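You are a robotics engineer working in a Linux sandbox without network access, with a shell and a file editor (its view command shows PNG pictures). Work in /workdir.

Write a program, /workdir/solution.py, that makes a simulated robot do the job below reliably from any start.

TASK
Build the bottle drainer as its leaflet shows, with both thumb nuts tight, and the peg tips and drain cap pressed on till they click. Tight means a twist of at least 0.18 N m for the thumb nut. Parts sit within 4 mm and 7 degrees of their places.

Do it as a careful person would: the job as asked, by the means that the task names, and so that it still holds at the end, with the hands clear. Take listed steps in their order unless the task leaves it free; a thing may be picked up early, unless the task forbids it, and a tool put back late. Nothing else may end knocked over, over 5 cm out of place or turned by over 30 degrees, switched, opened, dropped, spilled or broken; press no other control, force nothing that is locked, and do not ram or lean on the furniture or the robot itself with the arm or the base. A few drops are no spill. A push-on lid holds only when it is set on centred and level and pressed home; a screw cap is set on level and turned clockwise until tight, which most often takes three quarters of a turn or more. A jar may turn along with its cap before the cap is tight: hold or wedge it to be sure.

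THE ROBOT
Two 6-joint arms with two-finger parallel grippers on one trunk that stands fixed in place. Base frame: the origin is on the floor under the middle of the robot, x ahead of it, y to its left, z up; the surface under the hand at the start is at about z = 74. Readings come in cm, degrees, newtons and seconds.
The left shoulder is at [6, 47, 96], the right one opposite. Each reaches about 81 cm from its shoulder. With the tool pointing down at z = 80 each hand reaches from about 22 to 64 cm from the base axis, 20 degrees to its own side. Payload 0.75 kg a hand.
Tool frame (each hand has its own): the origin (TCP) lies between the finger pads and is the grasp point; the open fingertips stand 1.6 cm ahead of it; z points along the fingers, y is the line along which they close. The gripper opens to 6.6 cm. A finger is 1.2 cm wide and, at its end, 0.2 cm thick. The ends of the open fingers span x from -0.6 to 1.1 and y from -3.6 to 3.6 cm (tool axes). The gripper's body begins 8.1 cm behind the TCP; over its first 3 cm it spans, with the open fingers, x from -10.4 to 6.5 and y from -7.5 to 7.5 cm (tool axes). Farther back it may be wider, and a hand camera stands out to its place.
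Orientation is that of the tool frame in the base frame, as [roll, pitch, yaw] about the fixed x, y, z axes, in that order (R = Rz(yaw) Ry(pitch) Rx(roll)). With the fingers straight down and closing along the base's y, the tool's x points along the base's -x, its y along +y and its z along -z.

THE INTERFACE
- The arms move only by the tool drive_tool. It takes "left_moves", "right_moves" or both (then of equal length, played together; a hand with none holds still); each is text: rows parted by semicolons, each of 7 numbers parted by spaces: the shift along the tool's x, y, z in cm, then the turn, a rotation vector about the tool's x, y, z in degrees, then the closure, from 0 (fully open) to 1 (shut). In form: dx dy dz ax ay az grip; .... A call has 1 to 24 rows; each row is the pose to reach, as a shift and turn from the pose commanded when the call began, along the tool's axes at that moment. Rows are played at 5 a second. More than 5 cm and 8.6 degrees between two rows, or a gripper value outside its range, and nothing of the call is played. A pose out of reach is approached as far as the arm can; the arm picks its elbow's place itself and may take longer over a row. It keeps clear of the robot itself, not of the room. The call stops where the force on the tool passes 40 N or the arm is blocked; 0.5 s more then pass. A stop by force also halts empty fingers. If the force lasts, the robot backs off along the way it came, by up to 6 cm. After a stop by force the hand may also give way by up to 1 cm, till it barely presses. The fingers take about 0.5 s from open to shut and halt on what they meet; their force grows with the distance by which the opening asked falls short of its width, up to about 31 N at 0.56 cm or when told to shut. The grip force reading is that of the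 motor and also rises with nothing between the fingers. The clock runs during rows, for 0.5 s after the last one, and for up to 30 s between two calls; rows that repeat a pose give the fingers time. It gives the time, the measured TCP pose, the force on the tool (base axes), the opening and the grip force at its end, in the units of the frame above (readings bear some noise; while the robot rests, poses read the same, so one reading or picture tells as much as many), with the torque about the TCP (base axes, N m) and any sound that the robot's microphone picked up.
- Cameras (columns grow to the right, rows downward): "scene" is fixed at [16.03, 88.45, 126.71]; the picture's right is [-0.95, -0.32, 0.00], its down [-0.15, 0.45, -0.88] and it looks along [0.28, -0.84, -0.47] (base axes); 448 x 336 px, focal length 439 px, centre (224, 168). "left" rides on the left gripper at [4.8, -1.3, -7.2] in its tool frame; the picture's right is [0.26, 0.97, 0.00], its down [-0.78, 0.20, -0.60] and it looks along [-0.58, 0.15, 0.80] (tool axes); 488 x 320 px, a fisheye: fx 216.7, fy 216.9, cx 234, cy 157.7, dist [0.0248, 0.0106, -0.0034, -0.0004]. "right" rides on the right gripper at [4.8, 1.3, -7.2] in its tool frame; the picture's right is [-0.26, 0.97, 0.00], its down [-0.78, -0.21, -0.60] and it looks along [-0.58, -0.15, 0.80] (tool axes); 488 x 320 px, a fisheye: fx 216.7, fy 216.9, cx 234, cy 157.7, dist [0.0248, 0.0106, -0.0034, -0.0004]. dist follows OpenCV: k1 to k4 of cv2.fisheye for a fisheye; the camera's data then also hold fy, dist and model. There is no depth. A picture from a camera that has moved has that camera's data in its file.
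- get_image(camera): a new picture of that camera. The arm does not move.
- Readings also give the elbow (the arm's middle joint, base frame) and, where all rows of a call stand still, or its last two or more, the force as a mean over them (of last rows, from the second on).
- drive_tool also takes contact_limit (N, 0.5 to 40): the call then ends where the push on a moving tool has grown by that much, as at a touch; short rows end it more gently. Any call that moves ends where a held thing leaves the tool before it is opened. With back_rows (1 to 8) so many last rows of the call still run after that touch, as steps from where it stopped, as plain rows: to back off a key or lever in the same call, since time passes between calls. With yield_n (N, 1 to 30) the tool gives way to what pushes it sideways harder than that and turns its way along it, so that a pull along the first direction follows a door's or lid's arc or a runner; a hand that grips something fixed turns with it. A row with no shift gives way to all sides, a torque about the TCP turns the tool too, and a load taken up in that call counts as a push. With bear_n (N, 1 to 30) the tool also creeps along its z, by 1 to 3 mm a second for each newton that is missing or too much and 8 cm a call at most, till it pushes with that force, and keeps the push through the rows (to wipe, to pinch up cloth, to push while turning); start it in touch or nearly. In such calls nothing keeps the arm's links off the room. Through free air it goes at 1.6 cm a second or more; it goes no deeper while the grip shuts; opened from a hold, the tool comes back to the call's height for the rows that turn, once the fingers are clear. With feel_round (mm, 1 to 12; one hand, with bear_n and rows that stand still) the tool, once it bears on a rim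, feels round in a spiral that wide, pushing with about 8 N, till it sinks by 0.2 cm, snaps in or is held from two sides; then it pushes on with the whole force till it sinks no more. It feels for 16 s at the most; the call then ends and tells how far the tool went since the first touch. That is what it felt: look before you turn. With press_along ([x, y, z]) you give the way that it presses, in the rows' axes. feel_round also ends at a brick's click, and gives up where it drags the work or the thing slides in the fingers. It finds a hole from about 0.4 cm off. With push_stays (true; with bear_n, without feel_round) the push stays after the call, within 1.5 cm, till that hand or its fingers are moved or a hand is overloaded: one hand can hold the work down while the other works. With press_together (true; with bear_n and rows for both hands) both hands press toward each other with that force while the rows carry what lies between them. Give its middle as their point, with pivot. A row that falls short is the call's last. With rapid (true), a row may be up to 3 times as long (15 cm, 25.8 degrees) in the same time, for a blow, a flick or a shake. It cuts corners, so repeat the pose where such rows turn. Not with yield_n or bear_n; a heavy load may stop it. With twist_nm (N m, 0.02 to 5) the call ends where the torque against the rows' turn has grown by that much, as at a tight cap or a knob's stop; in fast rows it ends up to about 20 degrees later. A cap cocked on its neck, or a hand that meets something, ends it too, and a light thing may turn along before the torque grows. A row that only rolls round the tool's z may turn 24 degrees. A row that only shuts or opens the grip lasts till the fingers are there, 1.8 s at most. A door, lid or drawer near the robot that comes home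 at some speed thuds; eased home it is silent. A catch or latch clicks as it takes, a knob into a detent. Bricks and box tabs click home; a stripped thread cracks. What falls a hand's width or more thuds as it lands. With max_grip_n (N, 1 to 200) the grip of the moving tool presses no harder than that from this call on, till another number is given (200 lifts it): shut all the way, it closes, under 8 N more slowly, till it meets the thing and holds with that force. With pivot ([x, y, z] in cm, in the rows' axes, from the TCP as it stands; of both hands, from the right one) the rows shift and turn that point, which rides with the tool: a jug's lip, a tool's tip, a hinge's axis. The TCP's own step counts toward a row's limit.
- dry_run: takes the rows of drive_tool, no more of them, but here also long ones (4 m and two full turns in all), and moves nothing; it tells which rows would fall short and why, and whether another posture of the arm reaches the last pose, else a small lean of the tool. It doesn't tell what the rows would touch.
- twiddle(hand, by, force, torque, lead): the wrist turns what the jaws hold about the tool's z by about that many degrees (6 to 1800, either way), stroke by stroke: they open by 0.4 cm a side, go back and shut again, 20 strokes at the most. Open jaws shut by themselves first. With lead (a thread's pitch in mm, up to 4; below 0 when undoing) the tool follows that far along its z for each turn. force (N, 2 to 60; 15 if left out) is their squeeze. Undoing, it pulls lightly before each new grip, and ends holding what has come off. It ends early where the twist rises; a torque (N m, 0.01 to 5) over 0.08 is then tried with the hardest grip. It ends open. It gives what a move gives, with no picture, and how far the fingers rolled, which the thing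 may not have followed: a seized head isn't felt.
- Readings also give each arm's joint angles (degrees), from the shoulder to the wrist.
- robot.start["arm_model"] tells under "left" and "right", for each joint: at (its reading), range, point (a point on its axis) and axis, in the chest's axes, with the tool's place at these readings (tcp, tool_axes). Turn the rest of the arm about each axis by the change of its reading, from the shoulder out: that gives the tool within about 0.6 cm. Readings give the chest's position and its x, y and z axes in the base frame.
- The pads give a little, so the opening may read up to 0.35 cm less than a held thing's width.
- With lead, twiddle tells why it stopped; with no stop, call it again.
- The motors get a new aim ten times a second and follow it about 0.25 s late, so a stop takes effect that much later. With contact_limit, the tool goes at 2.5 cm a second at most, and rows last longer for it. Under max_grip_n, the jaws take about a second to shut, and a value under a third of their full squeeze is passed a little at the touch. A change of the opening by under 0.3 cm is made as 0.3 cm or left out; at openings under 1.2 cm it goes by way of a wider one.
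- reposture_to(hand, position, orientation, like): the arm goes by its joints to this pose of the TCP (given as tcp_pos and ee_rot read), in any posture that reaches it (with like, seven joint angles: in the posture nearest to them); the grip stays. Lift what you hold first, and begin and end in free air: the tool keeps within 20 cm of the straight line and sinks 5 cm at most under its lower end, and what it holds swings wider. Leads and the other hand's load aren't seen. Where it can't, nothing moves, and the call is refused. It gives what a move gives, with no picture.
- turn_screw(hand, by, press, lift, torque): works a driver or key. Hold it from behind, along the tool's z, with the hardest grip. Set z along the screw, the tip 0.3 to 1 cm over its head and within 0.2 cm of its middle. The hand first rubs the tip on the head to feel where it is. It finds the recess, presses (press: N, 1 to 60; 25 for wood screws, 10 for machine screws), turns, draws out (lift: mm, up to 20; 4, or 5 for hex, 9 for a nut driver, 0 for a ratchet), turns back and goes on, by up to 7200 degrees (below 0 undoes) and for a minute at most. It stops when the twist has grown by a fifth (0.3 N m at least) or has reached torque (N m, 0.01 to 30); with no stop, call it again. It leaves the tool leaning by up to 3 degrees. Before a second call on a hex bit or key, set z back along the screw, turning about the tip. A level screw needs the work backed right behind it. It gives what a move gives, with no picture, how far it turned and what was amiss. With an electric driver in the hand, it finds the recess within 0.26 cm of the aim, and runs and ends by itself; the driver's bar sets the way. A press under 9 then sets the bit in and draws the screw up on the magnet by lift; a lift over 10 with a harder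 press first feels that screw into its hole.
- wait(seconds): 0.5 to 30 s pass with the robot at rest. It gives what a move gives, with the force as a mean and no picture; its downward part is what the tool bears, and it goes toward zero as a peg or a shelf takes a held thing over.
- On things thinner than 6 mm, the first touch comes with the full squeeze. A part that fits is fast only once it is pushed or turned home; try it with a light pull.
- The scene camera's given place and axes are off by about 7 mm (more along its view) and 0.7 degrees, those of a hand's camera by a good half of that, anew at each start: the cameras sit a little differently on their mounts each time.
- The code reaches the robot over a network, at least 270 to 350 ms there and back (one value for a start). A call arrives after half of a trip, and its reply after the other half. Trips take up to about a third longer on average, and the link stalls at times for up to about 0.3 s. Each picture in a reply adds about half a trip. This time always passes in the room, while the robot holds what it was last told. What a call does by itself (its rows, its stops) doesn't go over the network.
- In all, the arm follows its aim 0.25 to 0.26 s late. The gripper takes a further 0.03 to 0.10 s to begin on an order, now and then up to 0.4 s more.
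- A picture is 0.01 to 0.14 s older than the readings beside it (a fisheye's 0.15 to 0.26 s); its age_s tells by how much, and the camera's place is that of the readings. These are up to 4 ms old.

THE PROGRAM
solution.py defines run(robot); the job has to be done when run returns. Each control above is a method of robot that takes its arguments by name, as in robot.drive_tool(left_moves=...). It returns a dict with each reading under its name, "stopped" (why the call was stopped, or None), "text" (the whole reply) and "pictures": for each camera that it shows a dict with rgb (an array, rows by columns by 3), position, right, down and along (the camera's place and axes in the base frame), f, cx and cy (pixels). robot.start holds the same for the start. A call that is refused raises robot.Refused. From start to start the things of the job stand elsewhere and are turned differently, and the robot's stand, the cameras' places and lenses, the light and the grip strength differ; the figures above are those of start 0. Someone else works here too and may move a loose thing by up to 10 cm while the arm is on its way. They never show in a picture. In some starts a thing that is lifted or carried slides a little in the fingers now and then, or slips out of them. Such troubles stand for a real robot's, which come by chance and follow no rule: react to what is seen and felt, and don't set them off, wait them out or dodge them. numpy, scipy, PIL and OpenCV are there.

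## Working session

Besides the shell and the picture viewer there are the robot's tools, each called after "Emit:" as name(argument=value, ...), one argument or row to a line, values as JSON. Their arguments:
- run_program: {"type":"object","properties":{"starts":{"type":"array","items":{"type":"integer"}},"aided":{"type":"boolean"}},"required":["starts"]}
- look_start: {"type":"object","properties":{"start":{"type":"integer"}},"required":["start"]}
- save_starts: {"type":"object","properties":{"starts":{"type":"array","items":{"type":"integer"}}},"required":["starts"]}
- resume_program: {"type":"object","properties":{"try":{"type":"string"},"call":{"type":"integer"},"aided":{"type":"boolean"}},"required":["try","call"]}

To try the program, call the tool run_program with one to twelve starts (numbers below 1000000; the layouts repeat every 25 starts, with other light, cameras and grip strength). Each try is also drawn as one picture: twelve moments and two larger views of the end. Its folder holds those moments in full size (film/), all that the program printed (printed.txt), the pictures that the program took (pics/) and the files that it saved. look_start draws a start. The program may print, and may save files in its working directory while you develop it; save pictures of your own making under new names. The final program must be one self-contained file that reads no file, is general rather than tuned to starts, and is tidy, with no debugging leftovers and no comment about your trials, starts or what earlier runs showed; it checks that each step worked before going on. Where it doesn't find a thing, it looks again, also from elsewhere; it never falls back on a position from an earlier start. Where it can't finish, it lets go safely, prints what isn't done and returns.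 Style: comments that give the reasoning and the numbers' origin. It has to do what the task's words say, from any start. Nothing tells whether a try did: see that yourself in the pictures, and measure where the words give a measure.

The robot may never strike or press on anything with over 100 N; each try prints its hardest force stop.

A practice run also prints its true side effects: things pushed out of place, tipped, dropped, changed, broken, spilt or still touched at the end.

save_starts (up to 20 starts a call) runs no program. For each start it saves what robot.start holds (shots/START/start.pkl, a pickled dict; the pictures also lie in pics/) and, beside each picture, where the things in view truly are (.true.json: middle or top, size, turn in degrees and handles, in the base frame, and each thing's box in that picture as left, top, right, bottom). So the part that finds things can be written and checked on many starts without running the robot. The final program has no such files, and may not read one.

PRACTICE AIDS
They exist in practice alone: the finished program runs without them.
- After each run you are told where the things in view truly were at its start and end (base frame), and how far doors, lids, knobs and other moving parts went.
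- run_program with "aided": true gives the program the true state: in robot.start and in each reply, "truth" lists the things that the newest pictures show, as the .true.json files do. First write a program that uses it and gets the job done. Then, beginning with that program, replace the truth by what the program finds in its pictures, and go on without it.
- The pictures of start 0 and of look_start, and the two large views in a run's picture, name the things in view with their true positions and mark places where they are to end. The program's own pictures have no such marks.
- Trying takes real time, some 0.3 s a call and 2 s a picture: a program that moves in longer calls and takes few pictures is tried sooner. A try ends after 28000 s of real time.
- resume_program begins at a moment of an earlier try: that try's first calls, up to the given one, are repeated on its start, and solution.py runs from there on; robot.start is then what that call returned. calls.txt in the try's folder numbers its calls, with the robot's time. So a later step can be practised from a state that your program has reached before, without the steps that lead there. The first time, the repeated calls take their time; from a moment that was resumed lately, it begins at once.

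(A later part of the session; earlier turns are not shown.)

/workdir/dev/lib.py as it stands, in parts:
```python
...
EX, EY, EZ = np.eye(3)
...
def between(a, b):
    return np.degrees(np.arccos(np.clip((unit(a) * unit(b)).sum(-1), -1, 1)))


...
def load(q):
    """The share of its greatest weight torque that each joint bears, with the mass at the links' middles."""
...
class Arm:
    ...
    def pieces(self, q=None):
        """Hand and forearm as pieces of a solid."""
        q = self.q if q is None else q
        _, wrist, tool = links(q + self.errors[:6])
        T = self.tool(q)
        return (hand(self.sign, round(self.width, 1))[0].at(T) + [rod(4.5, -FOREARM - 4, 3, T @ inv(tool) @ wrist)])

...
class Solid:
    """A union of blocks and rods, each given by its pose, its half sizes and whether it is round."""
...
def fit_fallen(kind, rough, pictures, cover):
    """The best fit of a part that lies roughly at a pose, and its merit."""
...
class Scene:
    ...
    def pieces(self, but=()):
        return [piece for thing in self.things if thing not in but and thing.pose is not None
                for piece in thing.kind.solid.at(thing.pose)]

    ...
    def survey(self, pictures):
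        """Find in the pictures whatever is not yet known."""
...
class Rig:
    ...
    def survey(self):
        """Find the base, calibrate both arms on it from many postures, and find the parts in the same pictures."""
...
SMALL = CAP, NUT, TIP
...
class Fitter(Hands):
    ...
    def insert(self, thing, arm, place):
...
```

```bash
cd /workdir && cat src/i_plan.py src/j_hands.py
```

```text
# ---------------------------------------------------------------- grasps
# A grasp is the tool's pose in the part's frame. The shoulders stand so far apart that the hands reach most
# of the table only leaning, so each kind has grasps with many leans; a negative one has the camera on top.
LEANS = np.arange(-60, 81, 5.0)


def pinch(at, floor, lean, depth):
    """Fingers that close along the y axis of a frame on its z axis, and reach down to the height floor.

    Their tips, 1.8 cm wide, reach so far past the axis that it runs through their lowest corner, but at most depth.
    """
    c, s = np.cos(np.radians(lean)), abs(np.sin(np.radians(lean)))
    beyond = np.minimum(np.maximum(0.9 * c / (s + 1e-9), 0.9), depth)
    return at @ shift(0, 0, floor + beyond * c + 0.9 * s) @ attitude(lean, 0, 0) @ shift(0, 0, beyond - 1.7)


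class Handling:
    """How a kind is held and fitted.

    spots: (frame, floor, width, extra cost) of its pinches; places: its poses on the base; entry: how far above
    its place it first meets its seat; depth: as for pinch, small for a low part, which only the fingers' ends touch.
    """

    def __init__(self, spots, places=(), entry=0.0, depth=1.7):
        self.places, self.entry = list(places), entry
        self.grasps = np.concatenate([pinch(at, floor, LEANS, depth) for at, floor, _, _ in spots])
        self.widths = np.repeat([width for _, _, width, _ in spots], len(LEANS))
        self.costs = np.concatenate([cost + (LEANS / 55) ** 2 + 0.25 * (LEANS < 0) for *_, cost in spots])


HERE, ACROSS = np.eye(4), turn('z', 90)
HANDLING = {
    BASE: Handling([(shift(*xy, 0) @ turn('z', yaw), 1.3, 2.15, 0) for xy in PEG_SOCKETS[0][::2]
                    for yaw in range(0, 360, 20)]),
    CAP: Handling([(HERE, 0.4, 2.4, 0), (HERE, 0.8, 2.4, 0.4)], [shift(*SPOUT[0][0], 1.4)], 1.25, 0.85),
    POST: Handling([(HERE, floor, 1.2, 0) for floor in (12.5, 10, 7.5)]
                   + [(turn('z', yaw), 15.2, 0.6, 2) for yaw in range(0, 90, 15)],
                   [shift(*xy, FLOOR) for xy in POST_SOCKETS[0]], 3.4),
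    BAR: Handling([(shift(x, 0, 0), 0.2, 1.6, (x / 6) ** 2) for x in range(-6, 7, 2)],
                  [shift(0, POST_SOCKETS[0][0][1], FLOOR + 15)], 2.0),
    NUT: Handling([(HERE, 0.35, 2.8, 0)], [shift(*xy, FLOOR + 16) for xy in POST_SOCKETS[0]], 1.05, 0.65),
    BOX: Handling([(ACROSS @ shift(x, 0, 0), 4.6, 5.2, abs(x) / 6) for x in (-2.2, 0, 2.2)],
                  [shift(*SEAT[0][0], FLOOR)], 1.3),
    DIVIDER: Handling([(ACROSS @ shift(x, 0, 0), floor, 0.4, abs(x) / 6) for x in (-1.8, 0, 1.8) for floor in (6.4, 3.5)],
                      [shift(*SEAT[0][0], FLOOR + 0.35)], 6.85),
    HOOP: Handling([(shift(0, 0, 8.5) @ turn('x', swing), -0.6, 1.2, (swing / 45) ** 2) for swing in range(-45, 46, 15)]
                   + [(shift(x, 0, 0), 6.7, 0.6, 2) for x in (-3.5, 3.5)],
                   [shift(x, -2.495, FLOOR) @ ACROSS for x, _ in HOOP_SOCKETS[0][::2]], 1.7),
    PEG: Handling([(HERE, 10, 1.2, 0.3), (HERE, 8.6, 1.2, 0), (HERE, 5.5, 1.2, 0.1)],
                  [shift(*xy, FLOOR) for xy in PEG_SOCKETS[0]], 2.5),
    TIP: Handling([(HERE, 0.4, 1.9, 0)], [shift(*xy, FLOOR + 11.8) for xy in PEG_SOCKETS[0]], 1.1, 1.0),
}
ORDER = CAP, POST, BAR, NUT, BOX, DIVIDER, HOOP, PEG, TIP  # the leaflet's steps
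SMALL = CAP, NUT, TIP
AWKWARD = 3.2  # the cost of a hold that leans far and has hardly any room
WIDE, AJAR = 1.8, 0.9  # how much wider than a part the fingers open to take it, and to let it go
Leg = namedtuple('Leg', 'arm number grasp width start end')  # one arm carries a part from a pose to another


class Planner(Rig):
    """Chooses arms, grasps and meeting places by their cost: little lean, room to spare, joints off their limits."""

    @staticmethod
    def grasps(arm, kind):
        """A kind's grasps, with the one that the hand has as it was last measured."""
        grasps = HANDLING[kind].grasps.copy()
        if arm.held and arm.held.kind is kind:
            grasps[arm.leg.number] = inv(arm.grasp)
        return grasps

    def holds(self, arm, kind, T, solid, taking, rise=3.0, step=15):
        """Costs of all grasps (columns) on a part at T, for each turn that leaves it looking the same (rows)."""
        handling = HANDLING[kind]
        poses = T @ turn('z', np.arange(0, 360, kind.period or step))
        tools = poses[:, None] @ self.grasps(arm, kind)
        risen = shift(rise * EZ) @ erect(T) @ inv(T) @ tools
        q = arm.solve(np.array([tools, risen] + [tools @ shift(-2 * EZ)] * (taking and step > 3)))
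        slack = arm.slack(q).min(0)
        cost, good = np.full(slack.shape, np.inf), slack > (0.5 if taking else 2)
        for width in set(handling.widths[good.any(0)]):
            these = good & (handling.widths == width)
            gap = self.clearance(arm, q[:, these].reshape(-1, 6), solid, width + (WIDE if taking else AJAR))
            gap = gap.reshape(len(q), -1)
            cost[these] = np.where(gap.min(0) > (0.15 if step > 3 else -0.2),
                                   (0.6 / (np.maximum(gap, -0.2) + 0.3)).mean(0) + 4 / (slack[these] + 3), np.inf)
        if taking and not kind.period and step > 3 and good.any() and cost.min() == np.inf:  # there may be a narrow gap
            return self.holds(arm, kind, T, solid, taking, rise, 3)
        return cost + handling.costs + self.whim * self.dice.random(len(handling.costs)), poses

    def best_holds(self, arm, kind, T, solid, taking, rise=3.0):
        """For each grasp its least cost over the part's turns, and the part's pose that goes with it."""
        cost, poses = self.holds(arm, kind, T, solid, taking, rise)
        return cost.min(0), poses[cost.argmin(0)]

    def takes(self, arm, thing, solid):
        """The best holds on a thing where it lies; once it is in a hand, there is only the hold it has."""
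        if thing.pose is not None:
            return self.best_holds(arm, thing.kind, thing.pose, solid, True)
        cost = np.full(len(HANDLING[thing.kind].costs), np.inf)
        if arm.held is thing:
            cost[arm.leg.number] = 0
        return cost, [None] * len(cost)

    def free_spots(self, thing, near, count, keep_out=()):
        """Poses on the mat, nearest to a point first, with room for a small part and the fingers round it."""
        x, y = grid(np.arange(-18.5, 17), np.arange(-35, 36))
        spots = apply(self.scene.mat, np.c_[x, y, 0 * x])
        solid = Solid(self.scene.pieces([thing]) + list(keep_out))
        room = 2.2 + thing.kind.solid.halves[0, :2].max()
        spots = spots[(solid.distance(spots + 0.3 * EZ, 9.0) > room) & (solid.distance(spots + 7 * EZ, 9.0) > room + 2)]
        chosen = []
        for spot in spots[np.argsort(norm(spots[:, :2] - near[:2]))]:
            if len(chosen) < count and all(norm(spot - other[:3, 3]) > 4 for other in chosen):
                chosen.append(shift(spot))
        return chosen

    def route(self, thing, goal, rise):
        """The cheapest way to bring a thing to a goal: (cost, legs).

        Two legs meet on the table if the part is small, else in the air.
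        """
        kind, solid = thing.kind, self.obstacles(but=[thing])
        handling = HANDLING[kind]
        takes = {arm: self.takes(arm, thing, solid) for arm in self.arms}
        puts = {arm: self.best_holds(arm, kind, goal, solid, False, rise) for arm in self.arms}

        def leg(arm, take, put):
            k = np.argmin(take[0] + put[0])
            return take[0][k] + put[0][k], [Leg(arm, k, handling.grasps[k], handling.widths[k], take[1][k], put[1][k])]

        best = min((leg(arm, takes[arm], puts[arm]) for arm in self.arms), key=lambda route: route[0])
        if best[0] > 3.5 and kind in SMALL:
            for k, spot in enumerate(self.free_spots(thing, np.array([34, goal[1, 3] / 3]), 25)):
                if k > 5 and best[0] < np.inf:
                    break
                first = min((leg(arm, takes[arm], self.best_holds(arm, kind, spot, solid, False))
                             for arm in self.arms), key=lambda route: route[0])
                second = min((leg(arm, self.best_holds(arm, kind, spot, solid, True), puts[arm])
                              for arm in self.arms), key=lambda route: route[0])
                best = min(best, (0.8 + 0.2 * first[0] + second[0], first[1] + second[1]), key=lambda route: route[0])
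        elif best[0] > 4 and kind is not BASE:
            for giver in self.arms:
                best = min(best, self.hand_over_route(kind, giver, takes[giver], puts[self.other(giver)], solid),
                           key=lambda route: route[0])
        return best if best[0] < np.inf else (np.inf, [])

    def hand_over_route(self, kind, giver, take, put, solid):
        """The best two grasps that leave room for each other, and a pose in the air where both arms reach them."""
        handling, taker = HANDLING[kind], self.other(giver)
        turns, width = turn('z', np.arange(0, 360, kind.period or 90)), handling.widths[0]
        first, second, way = grid(np.flatnonzero(take[0] < np.inf), np.flatnonzero(put[0] < np.inf), np.arange(len(turns)))
        best = np.inf, []
        if not len(first):
            return best
        given, taken = self.grasps(giver, kind)[first], turns[way] @ handling.grasps[second]
        balls = hand(taker.sign, width + WIDE)[1]
        radii = balls[:, 3] + ramp(-balls[:, 2], 0, 8) * 1.5
        gap = np.concatenate([hand(giver.sign, width)[0].distance(apply(some, balls[:, :3]), 4.0, radii).min(1)
                              for some in np.array_split(inv(given) @ taken, len(first) // 1000 + 1)])
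        cost = np.where(gap > 0.7, 2.5 + 0.4 * take[0][first] + 1.5 * put[0][second] + 0.5 / (abs(gap) + 0.1), np.inf)
        x, y, height, yaw = grid((34, 40), (-8, 0, 8), (6, 12, 18), np.arange(0, 360, 15))
        meetings = flat(x, y, yaw, height)
        for k in [k for k in np.argsort(cost)[:25] if cost[k] < np.inf]:
            if cost[k] + 0.3 > best[0]:
                break
            q = [arm.solve(np.array([tool, tool @ shift(-5 * EZ)]))
                 for arm, tool in ((giver, meetings @ given[k]), (taker, meetings @ taken[k]))]
            slack = np.minimum(giver.slack(q[0]), taker.slack(q[1])).min(0)
            good = np.flatnonzero(slack > 3)
            if len(good):
                room = np.minimum(self.clearance(giver, q[0][0, good], solid, width + WIDE, kind, inv(given[k])),
                                  self.clearance(taker, q[1][0, good], solid, width + WIDE))
                total = np.where(room > 3, cost[k] + 4 / slack[good] + height[good] / 60, np.inf)
                if total.min() < best[0]:
                    T, i, j = meetings[good[total.argmin()]], first[k], second[k]
                    best = total.min(), [
                        Leg(giver, i, given[k], handling.widths[i], take[1][i], T),
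                        Leg(taker, j, handling.grasps[j], handling.widths[j], T @ turns[way[k]], put[1][j])]
        return best

    def cost_later(self, thing, T, base):
        """The cost of taking a thing from T once all that comes before it is built on the base at that pose."""
        built = [piece for kind in ORDER[:ORDER.index(thing.kind)] for place in HANDLING[kind].places
                 for piece in kind.solid.at(base @ place)]
        solid = Solid(self.obstacles(but=[thing] + self.scene.built()).pieces + BASE.solid.at(base) + built)
        return min(self.holds(arm, thing.kind, T, solid, True)[0].min() for arm in self.arms)

    def parking(self, thing, base, keep_out):
        """A route to a free spot from which the thing can be taken easily when its turn comes."""
        routes = []
        for spot in self.free_spots(thing, np.array([34, thing.pose[1, 3]]), 12, keep_out):
            if len(routes) < 3 and (later := self.cost_later(thing, spot, base)) < AWKWARD:
                cost, legs = self.route(thing, spot, 2)
                routes += [(cost + 2 * later, legs)] * bool(legs)
        return min(routes, key=lambda route: route[0], default=(np.inf, []))[1]

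    def base_goal(self):
        """Where to slide the base so that the hands reach it better, what lies in that way, and the way's space."""
        scene, best = self.scene, (np.inf,)
        start = scene.base.pose
        others = [thing for thing in scene.things if thing not in scene.built() and thing.holder is None]
        for pull, side in zip(*grid(np.arange(0, 25), np.arange(-4, 5))):
            goal = shift(-pull, side, 0) @ start
            if abs(side) > pull / 3 or goal[0, 3] - RIM[2][1] < scene.mat[0, 3] - MAT.solid.halves[0, 0] + 2:
                continue
            space = Solid(block(*RIM[2], 0, 3, shift(-pull * f, side * f, 0) @ start) for f in (0.3, 0.65, 1))
            still = Solid([block(*RIM[2], 0, 3, start)])
            met = []
            for thing in others:
                balls = apply(thing.pose, thing.kind.balls[:, :3]), 4.0, thing.kind.balls[:, 3]
                if space.distance(*balls).min() < min(1.6, still.distance(*balls).min() - 0.1):
                    met.append(thing)
            if all(thing.kind in (*SMALL, BOX) for thing in met):
                cost = max(norm(goal[:2, 3] - arm.shoulder[:2]) for arm in self.arms)
                best = min(best, (max(cost - 55, 0) ** 2 / 15 + len(met) + 0.05 * pull + 1.5 * (pull > 0), goal, met, space.pieces),
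                           key=lambda choice: choice[0])
        return best[1:]
# ---------------------------------------------------------------- handling parts

class Hands(Planner):
    """Takes, carries and lets go of parts."""
    last_place = None  # where a hand last went for something

    def stand_off(self, arm, tool, solid, width):
        """The best pose near a grip to come from or go to, with the open fingers sliding in their own plane."""
        angle, length = grid(np.arange(-60, 61, 15), (4, 5, 7, 10))
        ways = -length[:, None] * (tool @ turn('y', angle))[:, :3, 2]
        q = arm.solve(shift(np.linspace(ways / 8, ways, 8)) @ tool)
        gap = self.clearance(arm, q.reshape(-1, 6), solid, width).reshape(8, -1)
        merit = (10 * np.minimum(gap.min(0), 0.3) + np.minimum(gap[-1], 1.5) + np.minimum(arm.slack(q).min(0), 0)
                 - 0.1 * abs(length - 5) - abs(angle) / 100 + 0.5 * ways[:, 2] / length)
        return shift(ways[merit.argmax()]) @ tool

    def fit_held(self, arm, pictures, slip):
        """Fit the part in a hand. It may have slid down between the fingers, or swung about the line between them.

        Both are rare, and a wrong guess can gain 0.1 of the outline by chance, so such guesses bear a handicap.
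        """
        kind, cover = arm.held.kind, Solid(self.scene.pieces())
        pivot = arm.tool() @ turn('y', heading(arm.tool()[2, 2::-2]))  # its z points up
        # The tilt of a short part hardly shows; one that is held by a stud or wire may spin.
        sizes = 0.3, 0.2, 0.3, 0.8, 2.5 if kind in SMALL else 4, 6 if arm.leg.width == 0.6 else 1.2
        guesses = [(shift(-drop * EZ), 0.04 * (drop > 0)) for drop in np.arange(0, min(kind.height / 4, 1.3), 0.6)]
        guesses += [(pivot @ turn('y', swing) @ inv(pivot), 0.2) for swing in (-14, 14)]
        fits = [fit_thing(kind, guess @ arm.part(), pictures, sizes, pivot, cover, slip) for guess, _ in guesses]
        say('held', np.array([fit[1] for fit in fits])) if max(fit[1] for fit in fits[1:]) > fits[0][1] + 0.04 else 0  # DEV
        return fits[np.argmax([fit[1] - handicap for fit, (_, handicap) in zip(fits, guesses)])] + (pivot,)

    def take(self, thing, leg, giver=None):
        """Look at a part from close by, then grip it where it is seen."""
        arm, kind, width = leg.arm, thing.kind, leg.width + WIDE
        self.last_place = leg.start[:3, 3]
        tool = leg.start @ leg.grasp
        off = self.stand_off(arm, tool, self.obstacles(giver and arm), width)
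        q, way_back = arm.solve(np.array([off, tool])), (off - tool)[:3, 3]
        if not giver:
            self.make_room(arm, q, width)
        arm.jaws(width, rows=0)
        self.travel(arm, q[0], rest=2)
        offered, picture = giver and giver.part(), self.snap(arm)
        if giver:
            seen, share = self.fit_held(giver, [picture], 1.0)[:2]
            T, giver.grasp = seen @ inv(offered) @ leg.start, inv(giver.tool()) @ seen
        elif kind is BASE:
            T, share = self.scene.base.pose, picture.share
        else:
            T, share, _ = fit_thing(kind, leg.start, [picture], thing.play(), None, Solid(self.scene.pieces([thing])))
        trace('take', kind, [picture], T, 'share', share, 'off', six(inv(leg.start) @ T))  # DEV
        tool = T @ leg.grasp
        if share < sure(kind):
            raise Failed('the %s is not where it was' % kind.name)
        if self.clearance(arm, arm.solve(tool[None]), self.obstacles(arm, [thing]), width) < -0.45:
            raise Failed('there is no room to grip the %s' % kind.name)
        arm.slide(shift(0.5 * way_back) @ tool, 0.7)
        arm.creep(tool, 0.5)
        arm.grip(kind, leg.width)
        arm.leg = leg
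        arm.grasp = shift((inv(arm.tool()) @ tool)[:3, 3] * (1, 0, 1)) @ inv(leg.grasp)  # the fingers centre it
        say('gripped', arm.width, six(inv(arm.tool()) @ tool)[:3])  # DEV

    def lift(self, thing, leg):
        """Draw a part straight up: at least 3 cm, which frees it from its rack, and up to 6.5 cm where the arm can.

        In a rack it is first stood upright, since a leaning part can wedge in its hole and take the rack along.
        """
        arm, tool = leg.arm, leg.arm.tool(leg.arm.goal)
        arm.held, thing.origin, thing.pose = thing, thing.pose, None
        if thing.holder:
            tool = erect(arm.part()) @ inv(arm.part()) @ tool
            arm.slide(shift(0.1 * EZ) @ tool, 0.35)
        q = arm.solve(shift(np.arange(0.5, 6.6, 0.5)[:, None] * EZ) @ tool)
        gap = self.clearance(arm, q, self.obstacles(arm), leg.width)
        good = (arm.slack(q) > 0) & (gap > min(gap[5], 2) - 0.1) | (np.arange(len(q)) < 6)
        arm.follow(q[:good.cumprod().sum()])

    def let_go(self, arm, thing):
        """Open the fingers a little and draw the hand off the thing."""
        width = arm.width + 0.1 + AJAR
        solid = Solid(self.obstacles(arm, [thing]).pieces + thing.kind.solid.at(arm.part()))
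        arm.jaws(width)
        arm.held = None
        arm.slide(self.stand_off(arm, arm.tool(arm.goal), solid, width), 0.8, rest=1)

    def hand_over(self, thing, first, second):
        giver = first.arm
        q = giver.solve(first.end @ inv(giver.grasp))
        self.make_room(giver, [q], first.width, thing.kind, giver.grasp)
        self.travel(giver, q, rest=2)
        self.take(thing, second._replace(start=giver.part() @ inv(first.end) @ second.start), giver)
        second.arm.held = thing
        self.let_go(giver, thing)

    def set_down(self, thing, leg):
        arm, tool = leg.arm, leg.end @ inv(leg.arm.grasp)
        self.make_room(arm, [arm.solve(tool)], leg.width + AJAR)
        self.travel(arm, arm.solve(shift(1.5 * EZ) @ tool))
        arm.slide(shift(-0.05 * EZ) @ tool, 0.4, rest=1)
        self.let_go(arm, thing)
        thing.pose, thing.holder = leg.end, None

    def fetch(self, thing, legs):
        """Follow a route until the part is in the hand of its last leg."""
        if not legs:
            raise Failed('no hand can take the %s there' % thing.kind.name)
        if thing.pose is not None:
            self.take(thing, legs[0])
            self.lift(thing, legs[0])
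        if len(legs) == 2 and legs[0].end[2, 3] > TABLE + 1:
            self.hand_over(thing, *legs)
        elif len(legs) == 2:
            self.set_down(thing, legs[0])
            self.fetch(thing, legs[1:])
        return legs[-1]

    def put_away(self, arm):
        """Set the part in a hand down: where it lay, or on a free spot of the mat."""
        thing = arm.held
        spots = self.free_spots(thing, np.array([36, 15 * arm.sign]), 10)
        if thing.holder is None and self.scene.is_free(thing.kind, thing.origin):
            spots.insert(0, thing.origin)
        legs = next((legs for spot in spots if (legs := self.route(thing, spot, 2)[1])), [])
        self.set_down(thing, self.fetch(thing, legs))
        self.last_place = thing.pose[:3, 3]

    def slide_base(self):
        """Draw the base nearer by one of its sockets, after moving small parts out of its way."""
        goal, in_the_way, space = self.base_goal()
        base = self.scene.base
        if displacement(goal, base.pose) < 1:
            return
        for thing in in_the_way:
            self.set_down(thing, self.fetch(thing, self.parking(thing, goal, space)))
        legs = self.route(base, goal, 3)[1]
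        if not legs:
            return
        leg, = legs
        self.take(base, leg)
        self.make_room(leg.arm, leg.arm.line(goal @ leg.grasp, 2), leg.width)
        leg.arm.slide(goal @ leg.grasp, 0.4)
        self.base_touched()
        moved = leg.arm.tool() @ leg.arm.grasp
        self.stands[-1] = np.r_[moved[:2, 3], heading(moved[:3, 0])]
        self.scene.move_base(flat(*self.stands[-1]))
        leg.arm.follow([leg.arm.q])
        self.let_go(leg.arm, base)
        for roll in (60, -60):
            self.look_down(leg.arm, *moved[:2, 3], roll)
            self.snap(leg.arm, searching=True)
        say('slid', goal[:2, 3], moved[:2, 3], heading(moved[:3, 0]), self.stands[-2:])  # DEV

    def bring_forward(self):
        """Move the small parts that the finished rail would cut off, or make much harder to take."""
        base = self.scene.base.pose
        for thing in self.scene.of(NUT) + self.scene.of(BOX) + self.scene.of(TIP):
            now = min(AWKWARD, *(self.takes(arm, thing, self.obstacles(but=[thing]))[0].min() for arm in self.arms))
            if self.cost_later(thing, thing.pose, base) > now + 1.2 and (legs := self.parking(thing, base, ())):
                self.set_down(thing, self.fetch(thing, legs))
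```

```bash
cd /workdir && cat src/k_fit.py
```

```text
# ---------------------------------------------------------------- fitting parts

RESTS_ON = {BAR: POST, NUT: POST, DIVIDER: BOX, TIP: PEG}
CLICKING = CAP, TIP
TWIST = 0.25  # N m: the 0.18 that the task asks for, and a margin for the arm's rough sense of torque
KNOB = HANDLING[NUT].widths[0]
THREAD = 6 * 360 + 20  # a nut is down after six turns of 1 mm, and 20 degrees more give the twist asked for
NOTCH = 4  # degrees between the poses of a stroke; on a seated nut each of them adds about 0.04 N m


def feet(kind):
    """The points with which a part enters its seat."""
    return np.outer({BAR: (-12, 12), HOOP: (-3.75, 3.75)}.get(kind, 0), EX)


def leeway(kind):
    """How far over its place a part counts as set in: the task's 4 mm, and for a nut its thread besides."""
    return 1.0 if kind is NUT else 0.4


class Fitter(Hands):
    """Puts the part in a hand in its place on the base."""

    def tool_at(self, arm, place, height):
        """The tool pose that holds the part at a height over its place."""
        return shift(height * EZ) @ self.scene.base.pose @ place @ inv(arm.grasp)

    @staticmethod
    def height(arm, place):
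        return arm.part()[2, 3] - TABLE - place[2, 3]

    def bearers(self, kind, place):
        return [thing for foot in feet(kind) for thing in self.scene.fitted(RESTS_ON.get(kind), place @ shift(foot))]

    def anchor(self, picture, arm, place):
        """Whether a picture shows where a seat is: by the base, or by the parts that bear the seat.

        These have play in their own sockets, so the camera's pose is changed till they appear just in their places.
        """
        kind, goal, sighted = arm.held.kind, self.scene.base.pose @ place, picture.share > 0.42
        if not (bearers := self.bearers(kind, place)):
            return sighted
        seat = Kind('seat', RESTS_ON[kind].colour, 360,
                    [piece for thing in bearers for piece in thing.kind.solid.at(inv(goal) @ thing.pose)])
        cover, size = Solid(self.scene.pieces(bearers) + kind.solid.at(arm.part())), 0.12 if sighted else 0.3
        T, share, _ = fit_thing(seat, goal, [picture], (size, size, size / 2, 0.4, 0.4, 0.4), None, cover, 0.3)
        picture.note = '%.2f:%.2f' % (share, norm((T - goal)[:3, 3]))  # DEV
        if share > sure(seat):
            picture.camera = goal @ inv(T) @ picture.camera
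        return sighted or share > sure(seat)

    def sight_in(self, arm, place):
        """Measure with both hands' cameras how the part in the hand stands to its seat, and take that as its grasp."""
        kind, pictures = arm.held.kind, [self.snap(arm)]
        if not self.anchor(pictures[0], arm, place):  # then it tells only how the part lies in the fingers
            T, share = self.fit_held(arm, [pictures.pop()], 1.0)[:2]
            arm.grasp = inv(arm.tool()) @ T if share > sure(kind) else arm.grasp
        busy = arm.pieces(arm.solve(self.tool_at(arm, place, 0)))
        points = np.concatenate([apply(shift(-depth * EZ) @ arm.part(), feet(kind)) for depth in (0.4, 0.8)])
        for _ in range(3):
            pictures.append(self.observe(self.other(arm), points, pictures, busy, but=[arm.held]))
            self.settle(pictures)
            anchored = [picture for picture in pictures if self.anchor(picture, arm, place)]
            for picture in anchored:  # allow for how far the part has crept since
                then = picture.q if picture.arm is arm else picture.other_q
                picture.camera = arm.tool() @ inv(arm.tool(then)) @ picture.camera
            T, share, doubt, pivot = self.fit_held(arm, anchored, 0.3)
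            lever = (apply(pivot @ NUDGES @ inv(pivot) @ T, feet(kind)) - apply(T, feet(kind)))[..., :2] / 1e-3
            unsure = np.sqrt(np.einsum('ifk,ij,jfk->f', lever, doubt, lever).max())
            trace('sight', kind, pictures, T, *[p.note for p in pictures if hasattr(p, 'note')], len(anchored), 'share', share, 'unsure %.3f' % unsure, 'off', six(inv(pivot) @ T @ inv(arm.part()) @ pivot))  # DEV
            if len(anchored) > 1 and share > sure(kind) and unsure < 0.05 * len(anchored):
                break
        if not anchored:
            raise Failed('the seat of the %s was not seen' % kind.name)
        arm.grasp = inv(arm.tool()) @ T

    def enter(self, arm, place):
        """Lower the part till it has entered its seat, and look anew whenever it lands beside it; gives the seat."""
        kind = arm.held.kind
        entry = HANDLING[kind].entry
        for scatter in (0, 0, 0.15, 0.2):  # the same views would repeat an error of theirs, so later aims scatter
            arm.slide(self.tool_at(arm, place, entry + 1), 0.4, rest=2)
            self.sight_in(arm, place)
            seat = shift(apply(turn('z', self.dice.uniform(0, 360)), scatter * EX)) @ place
            q = arm.solve(self.tool_at(arm, seat, np.array([[0], [entry + 0.5]])))
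            if arm.slack(q).min() < -4 or self.clearance(arm, q, self.obstacles(), arm.width).min() < -0.4:
                raise Failed('the %s has shifted too far in the fingers' % kind.name)
            # The arm is so soft that going 1.3 cm against a rim takes only about 6 N.
            offs = []  # DEV
            for height in (entry + 0.55, entry + 0.25, max(entry - 1.3, 0)):
                arm.creep(self.tool_at(arm, seat, height), 0.18, arm.grasp[:3, 3])
                offs.append((arm.part() - self.scene.base.pose @ seat)[:3, 3] - entry * EZ)  # DEV
            off = (arm.part() - self.scene.base.pose @ seat)[:3, 3]
            say('in', off, 'entry', entry, *offs[:2])  # DEV
            self.base_touched()
            if off[2] < entry - 0.3 * min(entry, 2) and norm(off[:2]) < 0.8 and (kind in SMALL or self.sinks(arm, seat)):
                return seat
        raise Failed('the %s did not enter its seat' % kind.name)

    def sinks(self, arm, seat):
        """Push a part down lightly, and tell whether it is so far in its seat that it would stay there by itself.

        A slide in the fingers is hard to tell from a picture, so only a part at the very bottom is credited with one.
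        """
        kind = arm.held.kind
        arm.creep(self.tool_at(arm, seat, 0), 0.25, arm.grasp[:3, 3])
        self.press(arm, seat, 7)
        slid = max((arm.tool() @ inv(arm.leg.grasp) - arm.part())[2, 3], 0)
        highest = 0.35 if kind is BAR else max(0.6 * HANDLING[kind].entry - slid, 0.45)  # one end up lifts the bar 0.5
        if not -1 < self.height(arm, seat) < highest:
            return False
        if kind not in (POST, PEG):
            return True
        # A long part can also swing in the fingers and go down beside its socket, 1.7 cm or more from the middle.
        pictures = [self.snap(each) for each in self.arms]
        T, share = self.fit_held(arm, pictures, 1.0)[:2]
        trace('sunk', kind, pictures, T, share, (T - self.scene.base.pose @ seat)[:3, 3])  # DEV
        return share < sure(kind) or norm((T - self.scene.base.pose @ seat)[:2, 3]) < 1.35

    def press(self, arm, seat, force):
        """Push the part straight down with a force; with none, take the strain off.

        Friction alone can read as 30 N in an outstretched arm, so here a stop on force is no sign of trouble.
        """
        here = arm.solve(self.tool_at(arm, seat, self.height(arm, seat) + (-0.1 if force else 0.05)))
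        arm.send(arm.lead([here + arm.strain(arm.part()[:3, 3], -force * EZ)] * 3))
        say('press', force, six(inv(self.scene.base.pose @ seat) @ arm.part())[:3]) if force else 0  # DEV

    def click_on(self, arm, seat):
        """Press a push fit ever harder, a little past the 24 N that the stiffest takes, till it is heard to click."""
        for force in range(8, 29, 4):
            if not arm.clicks and arm.width > arm.leg.width / 2:
                self.press(arm, seat, force)
        if arm.clicks and self.height(arm, seat) > 0.5:  # a stop on force has made the hand back off
            arm.slide(self.tool_at(arm, seat, 0), 0.25, rest=1)
        self.press(arm, seat, 0)
        if not arm.clicks:
            raise Failed('the %s did not click' % arm.held.kind.name)

    def push_home(self, arm, seat):
        """If the hand cants a part short of the bottom of its seat, opening the fingers sets it straight."""
        if self.height(arm, seat) > 0.15:
            self.press(arm, seat, 0)
            arm.jaws(arm.leg.width + AJAR)
            arm.jaws(0)
            if arm.width > arm.leg.width - 0.4:
                self.press(arm, seat, 14)
        self.press(arm, seat, 0)

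    def is_seated(self, thing, pictures):
        self.settle(pictures)
        T, share, _ = fit_thing(thing.kind, thing.pose, pictures, SEATED_SIZES, None, Solid(self.scene.pieces([thing])), 0.3)
        trace('done', thing.kind, pictures[-2:], T, 'share', share, six(inv(thing.pose) @ T)[:3], 'true', true_off(thing, self.scene.base.pose))  # DEV
        return share > sure(thing.kind) and (T - thing.pose)[2, 3] < leeway(thing.kind)

    def confirm(self, thing):
        """See that a part sits in its place, in doubt from more sides; if it does not, it counts as loose again."""
        pictures = [self.snap(arm) for arm in self.arms]
        if not self.is_seated(thing, pictures):
            points = apply(thing.pose, np.outer((0.5, 1), thing.kind.height * EZ))
            for arm in self.arms:
                pictures.append(self.observe(arm, points, pictures, but=[thing]))
            if not self.is_seated(thing, pictures):
                thing.place = None
                raise Failed('the %s does not sit in its place' % thing.kind.name)

    def insert(self, thing, arm, place):
        kind, scene = thing.kind, self.scene
        self.last_place = apply(scene.base.pose, place[:3, 3])
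        q = arm.solve(self.tool_at(arm, place, np.r_[0, HANDLING[kind].entry + np.arange(2, 4.6, 0.5)][:, None]))
        good = (arm.slack(q) > 1) & (self.clearance(arm, q, self.obstacles(), arm.width) > 0.3) | (np.arange(len(q)) < 2)
        above = q[good.cumprod().sum() - 1]
        self.make_room(arm, [q[0], above], arm.width + AJAR, kind, arm.grasp)
        self.travel(arm, above)
        arm.clicks = 0
        try:
            seat = self.enter(arm, place)
            if kind in CLICKING:
                self.click_on(arm, seat)
            elif kind is not NUT:
                self.push_home(arm, seat)
        except Failed:
            arm.slide(arm.tool(above), 0.4)
            raise
        finally:
            self.base_touched()
        scene.mount(thing, place)
        self.let_go(arm, thing)
        if kind not in CLICKING and kind is not NUT:  # a nut is looked at before every stroke
            self.confirm(thing)

    def stroke(self, nut):
        """The arm, and the tool poses in the nut's frame, for the longest clockwise stroke with little lean."""
        solid, best = self.obstacles(but=[nut]), (-np.inf,)
        for arm, (lean, grasp) in product(self.arms, zip(LEANS, HANDLING[NUT].grasps)):
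            tools = turn('z', -np.arange(0, 720, NOTCH)) @ grasp
            q = arm.solve(nut.pose @ tools)
            good = ((arm.slack(q) > 4) & (abs(np.gradient(q, axis=0)).max(1) < 3 * NOTCH)
                    & (arm.slack(arm.solve(shift(2 * EZ) @ nut.pose @ tools)) > 0))
            if good.any():
                good[good] = self.clearance(arm, q[good], solid, KNOB + AJAR) > 0.1
            runs = ndimage.label(good)[0]
            longest = tools[good & (runs == np.bincount(runs, good).argmax())][:300 // NOTCH]
            if len(longest) > 4:
                best = max(best, (NOTCH * len(longest) - abs(lean), arm, longest), key=lambda choice: choice[0])
        if len(best) == 1:
            raise Failed('no hand can turn the thumb nut')
        return best[1:]

    @staticmethod
    def twist_along(arm, q, idle, needed, stride):
        """Make a stroke, or as much of it as leads to two readings in a row of the needed twist; gives the notches made.

        The joints' friction reads as up to 0.25 N m, but it is much the same in every stroke. So the idle readings
        tell what to take off: those of a first stroke with open fingers, and all in which the nut ran freely.
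        """
        k, twists = 0, [0]
        while k < len(q) - 1 and min(twists[-2:]) < needed:
            stride = int(np.clip((needed + 0.04 - twists[-1]) / 0.04, 1, min(2 * stride, 6, len(q) - 1 - k)))
            arm.glide(q[k + 1:k + stride + 1])
            k += stride
            reading = arm.work(q[k - 1], q[k]) / np.radians(NOTCH)
            twists.append(reading - np.median([value for at, value in idle if abs(at - k) < 6]) if arm.closure == 1 else 0)
            if twists[-1] < 0.06:
                idle.append((k, reading))
        say('twists', np.array(twists[1:]), arm.width)  # DEV
        return k, min(twists[-2:]) >= needed

    def tighten(self, nut):
        """Turn a nut down stroke by stroke, looking at it before each.

        A leaning hand also pushes the nut sideways, which can read like a twist. So the twist counts only once the
        whole thread has been run down, or when it has stopped five strokes in a row near their start.
        """
        arm, tools = self.stroke(nut)
        self.last_place = planned_at = nut.pose[:3, 3]
        self.travel(self.other(arm), self.home(self.other(arm)))
        arm.jaws(KNOB + WIDE, rows=0)
        over = self.stand_off(arm, shift(0.5 * EZ) @ nut.pose @ tools[0], self.obstacles(), KNOB + WIDE)
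        self.travel(arm, arm.solve(over), rest=2)
        idle, stalls, off = [], 0, np.zeros(2)
        while nut.turned < THREAD + 900:
            self.base_touched()
            picture = self.snap(arm)
            guess = shift(*off, max(THREAD - nut.turned, 0) / 3600) @ nut.pose
            T, share, _ = fit_thing(NUT, guess, [picture], (0.3, 0.3, 0.1, 0, 0, 0), slip=0.5)
            trace('nut', NUT, [picture], T, share, (T - nut.pose)[:3, 3], nut.turned, nut.pose[:2, 3])  # DEV
            if share < sure(NUT) and not nut.turned:
                self.confirm(nut)
            if share < sure(NUT) or norm(T[:2, 3] - planned_at[:2]) > 1.5:
                raise Failed('the thumb nut is not where it was')
            off = (T - nut.pose)[:2, 3]
            down = shift(*off, 0) @ nut.pose  # the hand aims at the seated nut, and so leans on it lightly
            if idle:
                arm.creep((T + down) / 2 @ tools[0], 0.3)
                arm.grip(NUT, KNOB)
            else:  # with nothing to bear it, the hand sags, so the idle stroke is made well over the bar
                down = shift(EZ) @ T
                arm.slide(down @ tools[0], 0.7, rest=1)
            needed = TWIST if nut.turned < THREAD + 150 else 0.2  # weak fingers may slip short of the margin
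            k, stalled = self.twist_along(arm, arm.solve(down @ tools), idle, needed, 1 if stalls else 3)
            nut.turned += NOTCH * k * (arm.closure == 1)
            stalls = stalled * (1 + stalls * (NOTCH * k < 45))
            if stalls >= (1 if nut.turned >= THREAD else 5):
                say('TIGHT', nut.turned, stalls)  # DEV
                arm.grasp = inv(tools[k])
                self.base_touched()
                return self.let_go(arm, nut)
            arm.jaws(KNOB + (AJAR if nut.turned else WIDE))
            arm.glide(arm.solve(shift(0.4 * EZ) @ down @ tools[k::-1]), rest=2)
        raise Failed('the thumb nut did not get tight')
```

```bash
cd /workdir && cat dev/e8.py dev/e6.py t42.py t3.py; sed -n 1,75p src/c_base.py
```

```text
import traceback
def drops(J,start):
    rng=np.random.default_rng(start); sc=J.scene
    for n,kind in enumerate([NUT,CAP,TIP,NUT,TIP,TIP,HOOP,DIVIDER,PEG,POST,HOOP,BOX,PEG,POST,HOOP,BAR]):
        try:
            best=(np.inf,)
            for t in sc.of(kind):
                for a in J.arms:
                    c,P=J.takes(a,t,J.obstacles(but=[t])); k=c.argmin(); h=HANDLING[kind]
                    if c[k]<best[0]: best=c[k],t,Leg(a,k,h.grasps[k],h.widths[k],P[k],P[k])
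            if len(best)==1: continue
            _,t,leg=best; a=leg.arm
            J.take(t,leg); J.lift(t,leg)
            f=rng.choice([0,0,.5,.9]); p=a.part()[:3,3].copy(); p[:2]+=f*(sc.base.pose[:2,3]-p[:2]); p[0]=max(p[0],33); p[2]=TABLE+rng.uniform(6,10)
            for _ in range(60):
                R=pose(np.r_[0,0,0,rng.normal(0,25,3)]); P=shift(p)@R@shift(-a.part()[:3,3])@a.part(); q=a.solve(P@inv(a.grasp))
                if a.slack(q)>3 and J.clearance(a,q[None],J.obstacles(),OPENING,kind,a.grasp)>1.5:
                    J.make_room(a,[q],OPENING); J.travel(a,q); break
                p[2]+=.15
            near=a.part()[:3,3]; a.jaws(OPENING); a.held=None; sc.things.remove(t); J.travel(a,J.home(a))
            J.base_touched(); pics=[]
            for arm in J.arms:
                arm.jaws(OPENING,rows=0)
                pics+=[J.snap(arm,searching=True) for off,roll in (((-7,0),0),((3,7),70),((3,-7),-70)) if J.look_down(arm,*(near[:2]+off),roll)]
                J.travel(arm,J.home(arm))
            J.settle(pics); keep((kind,pics,sc,near,J.arms),'drop%d.pkl'%n); say('dropped',n,kind.name,near)
        except Failed as e:
            say('FAILED',n,e)
            for arm in J.arms:
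                try:
                    if arm.held: sc.things.remove(arm.held); arm.held=None
                    arm.jaws(OPENING); J.withdraw(arm)
                except Failed as e: say('x',e)
def run(robot):
    robot,start=begin(robot); t0=time.time(); watch(robot.start)
    try:
        if start<24: J=resume(Job,robot,start); return drops(J,start)
        J=Job(robot); J.survey(); keep(J,'survey.pkl'); say('surveyed',len(J.scene.things)); del J.pictures
        if start>=1000: return drops(J,start)
        J.build(); say('DONE',J.undone)
    except Exception: say(traceback.format_exc()[-700:])
    print(len(J.scene.built()),'T %.0f cpu %.0f mem %d'%(time.time()-t0,time.process_time(),__import__('resource').getrusage(0).ru_maxrss//1024))
import traceback
def run(robot):
    robot,start=begin(robot); t0=time.time(); watch(robot.start)
    try:
        if start<24: J=resume(Job,robot,start)
        else: J=Job(robot); J.survey(); keep(J,'survey.pkl'); say('surveyed',len(J.scene.things)); del J.pictures
        J.build(); say('DONE',J.undone)
    except Exception: say(traceback.format_exc()[-700:])
    print(len(J.scene.built()),'T %.0f cpu %.0f mem %d'%(time.time()-t0,time.process_time(),__import__('resource').getrusage(0).ru_maxrss//1024))
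import sys,glob,re; sys.path.insert(0,'dev')
from lib import *
ims=[]
for s in (1001,1007,1013,1019):
    truth={}
    f=open(f'runs/017_start{s}/spy.pkl','rb'); at={int(m[2]):int(m[1]) for l in open(f'runs/017_start{s}/out.txt') if (m:=re.match(r'\[(\d+).*dropped (\d+)',l))}
    prev=[]
    for n in eval(sys.argv[1]):
        try: kind,pics,sc,near,arms=pickle.load(open(f'runs/017_start{s}/drop{n}.pkl','rb'))
        except FileNotFoundError: continue
        t0=time.time(); sc.things+=prev
        G=strewn(kind,pics,near,np.array((22,22)),Solid(sc.pieces()+sc.room())); t1=time.time()
        ALL.clear(); F=[fit_fallen(kind,g,pics,Solid(sc.pieces())) for g in G]
        if not F: print(s,n,kind.name,'none'); continue
        k=np.argmax([f[1] for f in F]); T,sh=F[k]
        print(s,n,kind.name[-4:],np.array([f[1] for f in F]),apply(T,kind.height/2*EZ),'tilt %.0f'%between(T[:3,2],EZ),'rival %.2f'%max([x[1] for x in ALL[k] if between(x[0][:3,2],T[:3,2])>40] or [0]),'%.0f+%.0fs'%(t1-t0,time.time()-t1),flush=True)
        if sh>.4: prev.append(Thing(kind,T))
        P=apply(T,kind.height/2*EZ)
        for j,p in enumerate(nearest(pics,P,2)):
            im=crop(p,P,15 if kind is BAR else kind.height*.6+1.2,int(sys.argv[3]),[(kind.solid,T)]); cv2.putText(im,f'{s} {n}',(3,14),0,.45,(255,0,0),1); ims.append(im)
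wr(sys.argv[2],tile(ims,8 if int(sys.argv[3])<200 else 6))
# offline run of the job's planning, with ways, on the saved surveys
import sys; sys.path.insert(0,'dev')
import lib,traceback
from lib import *
lib.say=lib.print=lambda *a: None
class Dry(Job):
    def snap(s,arm,searching=False): 
        p=Picture.__new__(Picture); p.camera=arm.tool()@arm.eye(); p.share=1; return p
    def settle(s,p): pass
    def look_again(s,near): pass
    def stroke(s,nut):
        arm,tools=Job.stroke(s,nut); out.append('r%s%d/%d'%(arm.side[0],4*len(tools),between(tools[0,:3,2],-EZ))); arm.w=2.7; arm.n=0; return arm,tools
    def take(s,thing,leg,giver=None):
        leg.arm.w=leg.width-.1; out.append({BASE:'|B'}.get(thing.kind,'' if thing.kind is s.kind else '|'+thing.kind.name.split()[-1][:3]+' ')+'>'*bool(giver)+legs_text([leg])+('_' if leg.end[2,3]<74.1 else '')+(str(leg.end[:2,3].round()) if thing.kind is BASE else '')); s.kind=thing.kind
        Job.take(s,thing,leg,giver)
    def insist(s,step,*a):
        def f(*a):
            try: step(*a)
            except Failed as e:
                if not s.whim: out.append('**%s %s**'%(e,[f.name for f in traceback.extract_tb(e.__traceback__)[1:]])); keep((s.arms,s.scene),'v/fail%d.pkl'%layout)
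                raise
        return Job.insist(s,f,*a)
def follow(a,path,rest=0):
    if a.slack(np.array(path)).min()<-2.5: raise Failed('slack %.0f'%a.slack(np.array(path)).min())
    a.q=a.goal=path[-1]
def jaws(a,w,rows=2): a.closure=float(np.clip(1-w/OPENING,0,1)); a.width=min(w or a.w,6.6)
def work(a,*q): a.n+=a.closure==1; return (a.n>20)*1.
Arm.work=work; Arm.follow=follow; Arm.jaws=jaws; Arm.play=lambda *a:None; Arm.strain=lambda a,*r:setattr(a,"clicks",1) or 0
lib.fit_thing=lambda kind,T,*a,**k:(T,1,np.eye(6)*1e-4); lib.trace=lib.true_off=lambda *a:None
for s in eval(sys.argv[1]):
    arms,S,st,sc=pickle.load(open(f'v/survey{s}.pkl','rb')); t0=time.process_time(); layout=s
    P=Dry.__new__(Dry); P.arms=arms; P.scene=sc; P.stands=st; P.whim=0; P.dice=np.random.default_rng(1); P.kind=None; P.undone=[]; P.robot=type('R',(),{'Refused':ZeroDivisionError}); sc.missing=[]
    for t in sc.things: t.origin=t.pose
    sc.mat=sc.mat.copy()
    for a in arms: a.goal=a.q=P.home(a); a.held=a.grasp=None; a.closure=0
    out=['%d: %s %d'%(s,sc.base.pose[:2,3].round(),heading(sc.base.pose[:3,0]))]
    try: P.build()
    except Failed as e: out.append('GAVE UP')
    out+=P.undone
    print(' '.join(out).replace('.',''),'%.0fs'%(time.process_time()-t0),flush=True)
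import resource; print('mem',resource.getrusage(0).ru_maxrss//1024)
# ---------------------------------------------------------------- pictures

def balanced(rgb, gains):
    return np.ascontiguousarray(np.minimum(np.rint(rgb * np.float32(gains / gains.min())), 255), np.uint8)


class Picture:
    """A picture from a hand's fisheye camera, with the camera's pose as well as it is known."""

    def __init__(self, arm):
        data = arm.robot.get_image(camera=arm.side)['pictures'][arm.side]
        self.arm, self.q, self.width = arm, arm.q, arm.width
        self.rgb = balanced(data['rgb'], arm.gains)
        self.focal = np.array([data['f'], data.get('fy', data['f'])])
        self.centre = np.array([data['cx'], data['cy']])
        self.lens = np.r_[data['dist'][::-1], 1]
        self.camera = arm.tool() @ arm.eye()
        self.free = None  # which pixels show the room
        self.other_arm = self.other_q = None  # the other arm's shape and angles at the time
        self.sighting, self.share = None, 0  # the base as fitted in this picture, and the share of its edges met

    def project(self, points):
        """Pixels for points in the camera's frame."""
        off = norm(points[..., :2]) + 1e-12
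        angle = np.minimum(np.arctan2(off, points[..., 2]), 1.6)
        return self.centre + self.focal * points[..., :2] * (angle * np.polyval(self.lens, angle ** 2) / off)[..., None]

    def pixels(self, points):
        return self.project(apply(inv(self.camera), points))

    def rays(self, pixels):
        """Unit directions in the camera's frame."""
        v = (pixels - self.centre) / self.focal
        angles = np.linspace(0, 1.6, 400)
        angle = np.interp(norm(v), angles * np.polyval(self.lens, angles ** 2), angles)[..., None]
        return np.concatenate([unit(v) * np.sin(angle), np.cos(angle)], -1)

    def brightness(self, blur):
        """Log brightness, so that an edge counts alike in light and shade; blue counts little, as the mat is blue."""
        return cv2.GaussianBlur(np.log(self.rgb.astype(np.float32) @ np.float32([0.45, 0.45, 0.1]) + 25), (0, 0), blur)

    @lru_cache(20)
    def standing_out(self):
        """The log ratio of each pixel's colours to the median of the 5 cm or so round it."""
        return np.log((self.rgb + np.float32(25)) / (cv2.medianBlur(self.rgb, 45) + np.float32(25)))


def sample(image, pixels):
    """An image's values at pixels of any array shape; zero outside."""
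    flat_pixels = pixels.reshape(-1, 2).astype(np.float32)
    count = len(flat_pixels)
    padded = np.resize(flat_pixels, (count // 1024 + 1, 1024, 2))  # remap takes only short rows
    values = cv2.remap(image, padded, None, cv2.INTER_LINEAR)
    return values.reshape((-1,) + image.shape[2:])[:count].reshape(pixels.shape[:-1] + image.shape[2:])


# ---------------------------------------------------------------- the base
# Its frame lies on the table under its middle: x towards the box's end, y towards the posts' side. The
# sizes were measured in close pictures. For each kind of socket: places, top, outer and inner half size.
HOOP_SOCKETS = [(-13.48 + 3.393 * k, y) for k in range(4) for y in (1.25, -6.24)], 2.64, 0.72, 0.28
PEG_SOCKETS = [(x, y) for y in (0.5, -5.99) for x in (1.19, 6.18)], 3.44, 1.075, 0.585
SPOUT = [(12.17, -7.19)], 2.55, 0.68, 0.32
POST_SOCKETS = [(-11.98, 7.39), (11.98, 7.39)], 4.3, (1.14, 1.14), (0.6, 0.6)
SEAT = [(12.165, -0.505)], 2.265, (3.06, 4.06), (2.65, 3.65)
RIM = [(0, 0)], 1.775, (16, 10), (15.525, 9.525)
FLOOR = 1.0  # of the tray and of every socket


def base_edges():
    """Points on the edges of the base's top faces: place, direction, and the way to the bright top face."""
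    edges = []
    for places, top, outer, inner in (HOOP_SOCKETS, PEG_SOCKETS, POST_SOCKETS, SEAT, RIM):
        for x, y in places:
            for size, side in ((outer, -1), (inner, 1)):
                if np.isscalar(size):
```

```bash
cd /workdir && cat > t43.py <<'E'
# fit_fallen on upright small parts: margin of the upright fit over the others
import sys; sys.path.insert(0,'dev')
from lib import *
for s in eval(sys.argv[1]):
    J=pickle.load(open(f'runs/017_start{s}/survey.pkl','rb')); sc=J.scene; out=[]
    for t in sc.things:
        if t.kind in SMALL:
            ALL.clear(); fit_fallen(t.kind,t.pose,J.pictures,Solid(sc.pieces([t]))); F=ALL[0]; tl=np.array([between(f[0][:3,2],EZ) for f in F]); sh=np.array([f[1] for f in F])
            k=np.argmax(sh-9*(tl<25)); out.append('%s %.2f/%.2f@%d'%(t.kind.name[-3:],sh[0],sh[k],tl[k]))
    print(s,' | '.join(out),flush=True)
E
python t43.py "[69,70,71,72]" & python t43.py "[73,74,85,90]"; wait
```

```text
73 cap 0.93/0.83@177 | tip 0.92/0.80@177 | tip 0.91/0.78@177 | tip 0.78/0.67@177 | tip 0.75/0.66@177 | nut 0.88/0.88@175 | nut 0.86/0.85@165
69 cap 0.89/0.79@179 | tip 0.92/0.82@178 | tip 0.81/0.71@177 | tip 0.79/0.70@177 | tip 0.76/0.66@178 | nut 0.82/0.84@136 | nut 0.78/0.82@170
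74 cap 0.91/0.83@178 | tip 0.95/0.84@177 | tip 0.93/0.84@177 | tip 0.85/0.75@179 | tip 0.84/0.74@178 | nut 0.85/0.85@174 | nut 0.84/0.86@143
70 cap 0.70/0.61@177 | tip 0.89/0.78@177 | tip 0.86/0.72@179 | tip 0.78/0.67@178 | tip 0.72/0.61@178 | nut 0.72/0.70@172 | nut 0.65/0.67@141
85 cap 0.84/0.77@179 | tip 0.84/0.74@178 | tip 0.83/0.71@177 | tip 0.82/0.70@177 | tip 0.67/0.56@177 | nut 0.88/0.84@159 | nut 0.83/0.82@174
71 cap 0.86/0.76@177 | tip 0.88/0.77@178 | tip 0.89/0.79@177 | tip 0.86/0.73@179 | tip 0.86/0.73@177 | nut 0.83/0.82@173 | nut 0.82/0.83@175
90 cap 0.75/0.68@177 | tip 0.89/0.77@177 | tip 0.78/0.68@177 | tip 0.79/0.69@176 | tip 0.79/0.69@178 | nut 0.81/0.80@144 | nut 0.70/0.73@139
72 cap 0.83/0.75@177 | tip 0.89/0.76@178 | tip 0.87/0.75@177 | tip 0.79/0.68@177 | tip 0.79/0.73@175 | nut 0.86/0.87@172 | nut 0.76/0.78@174
```

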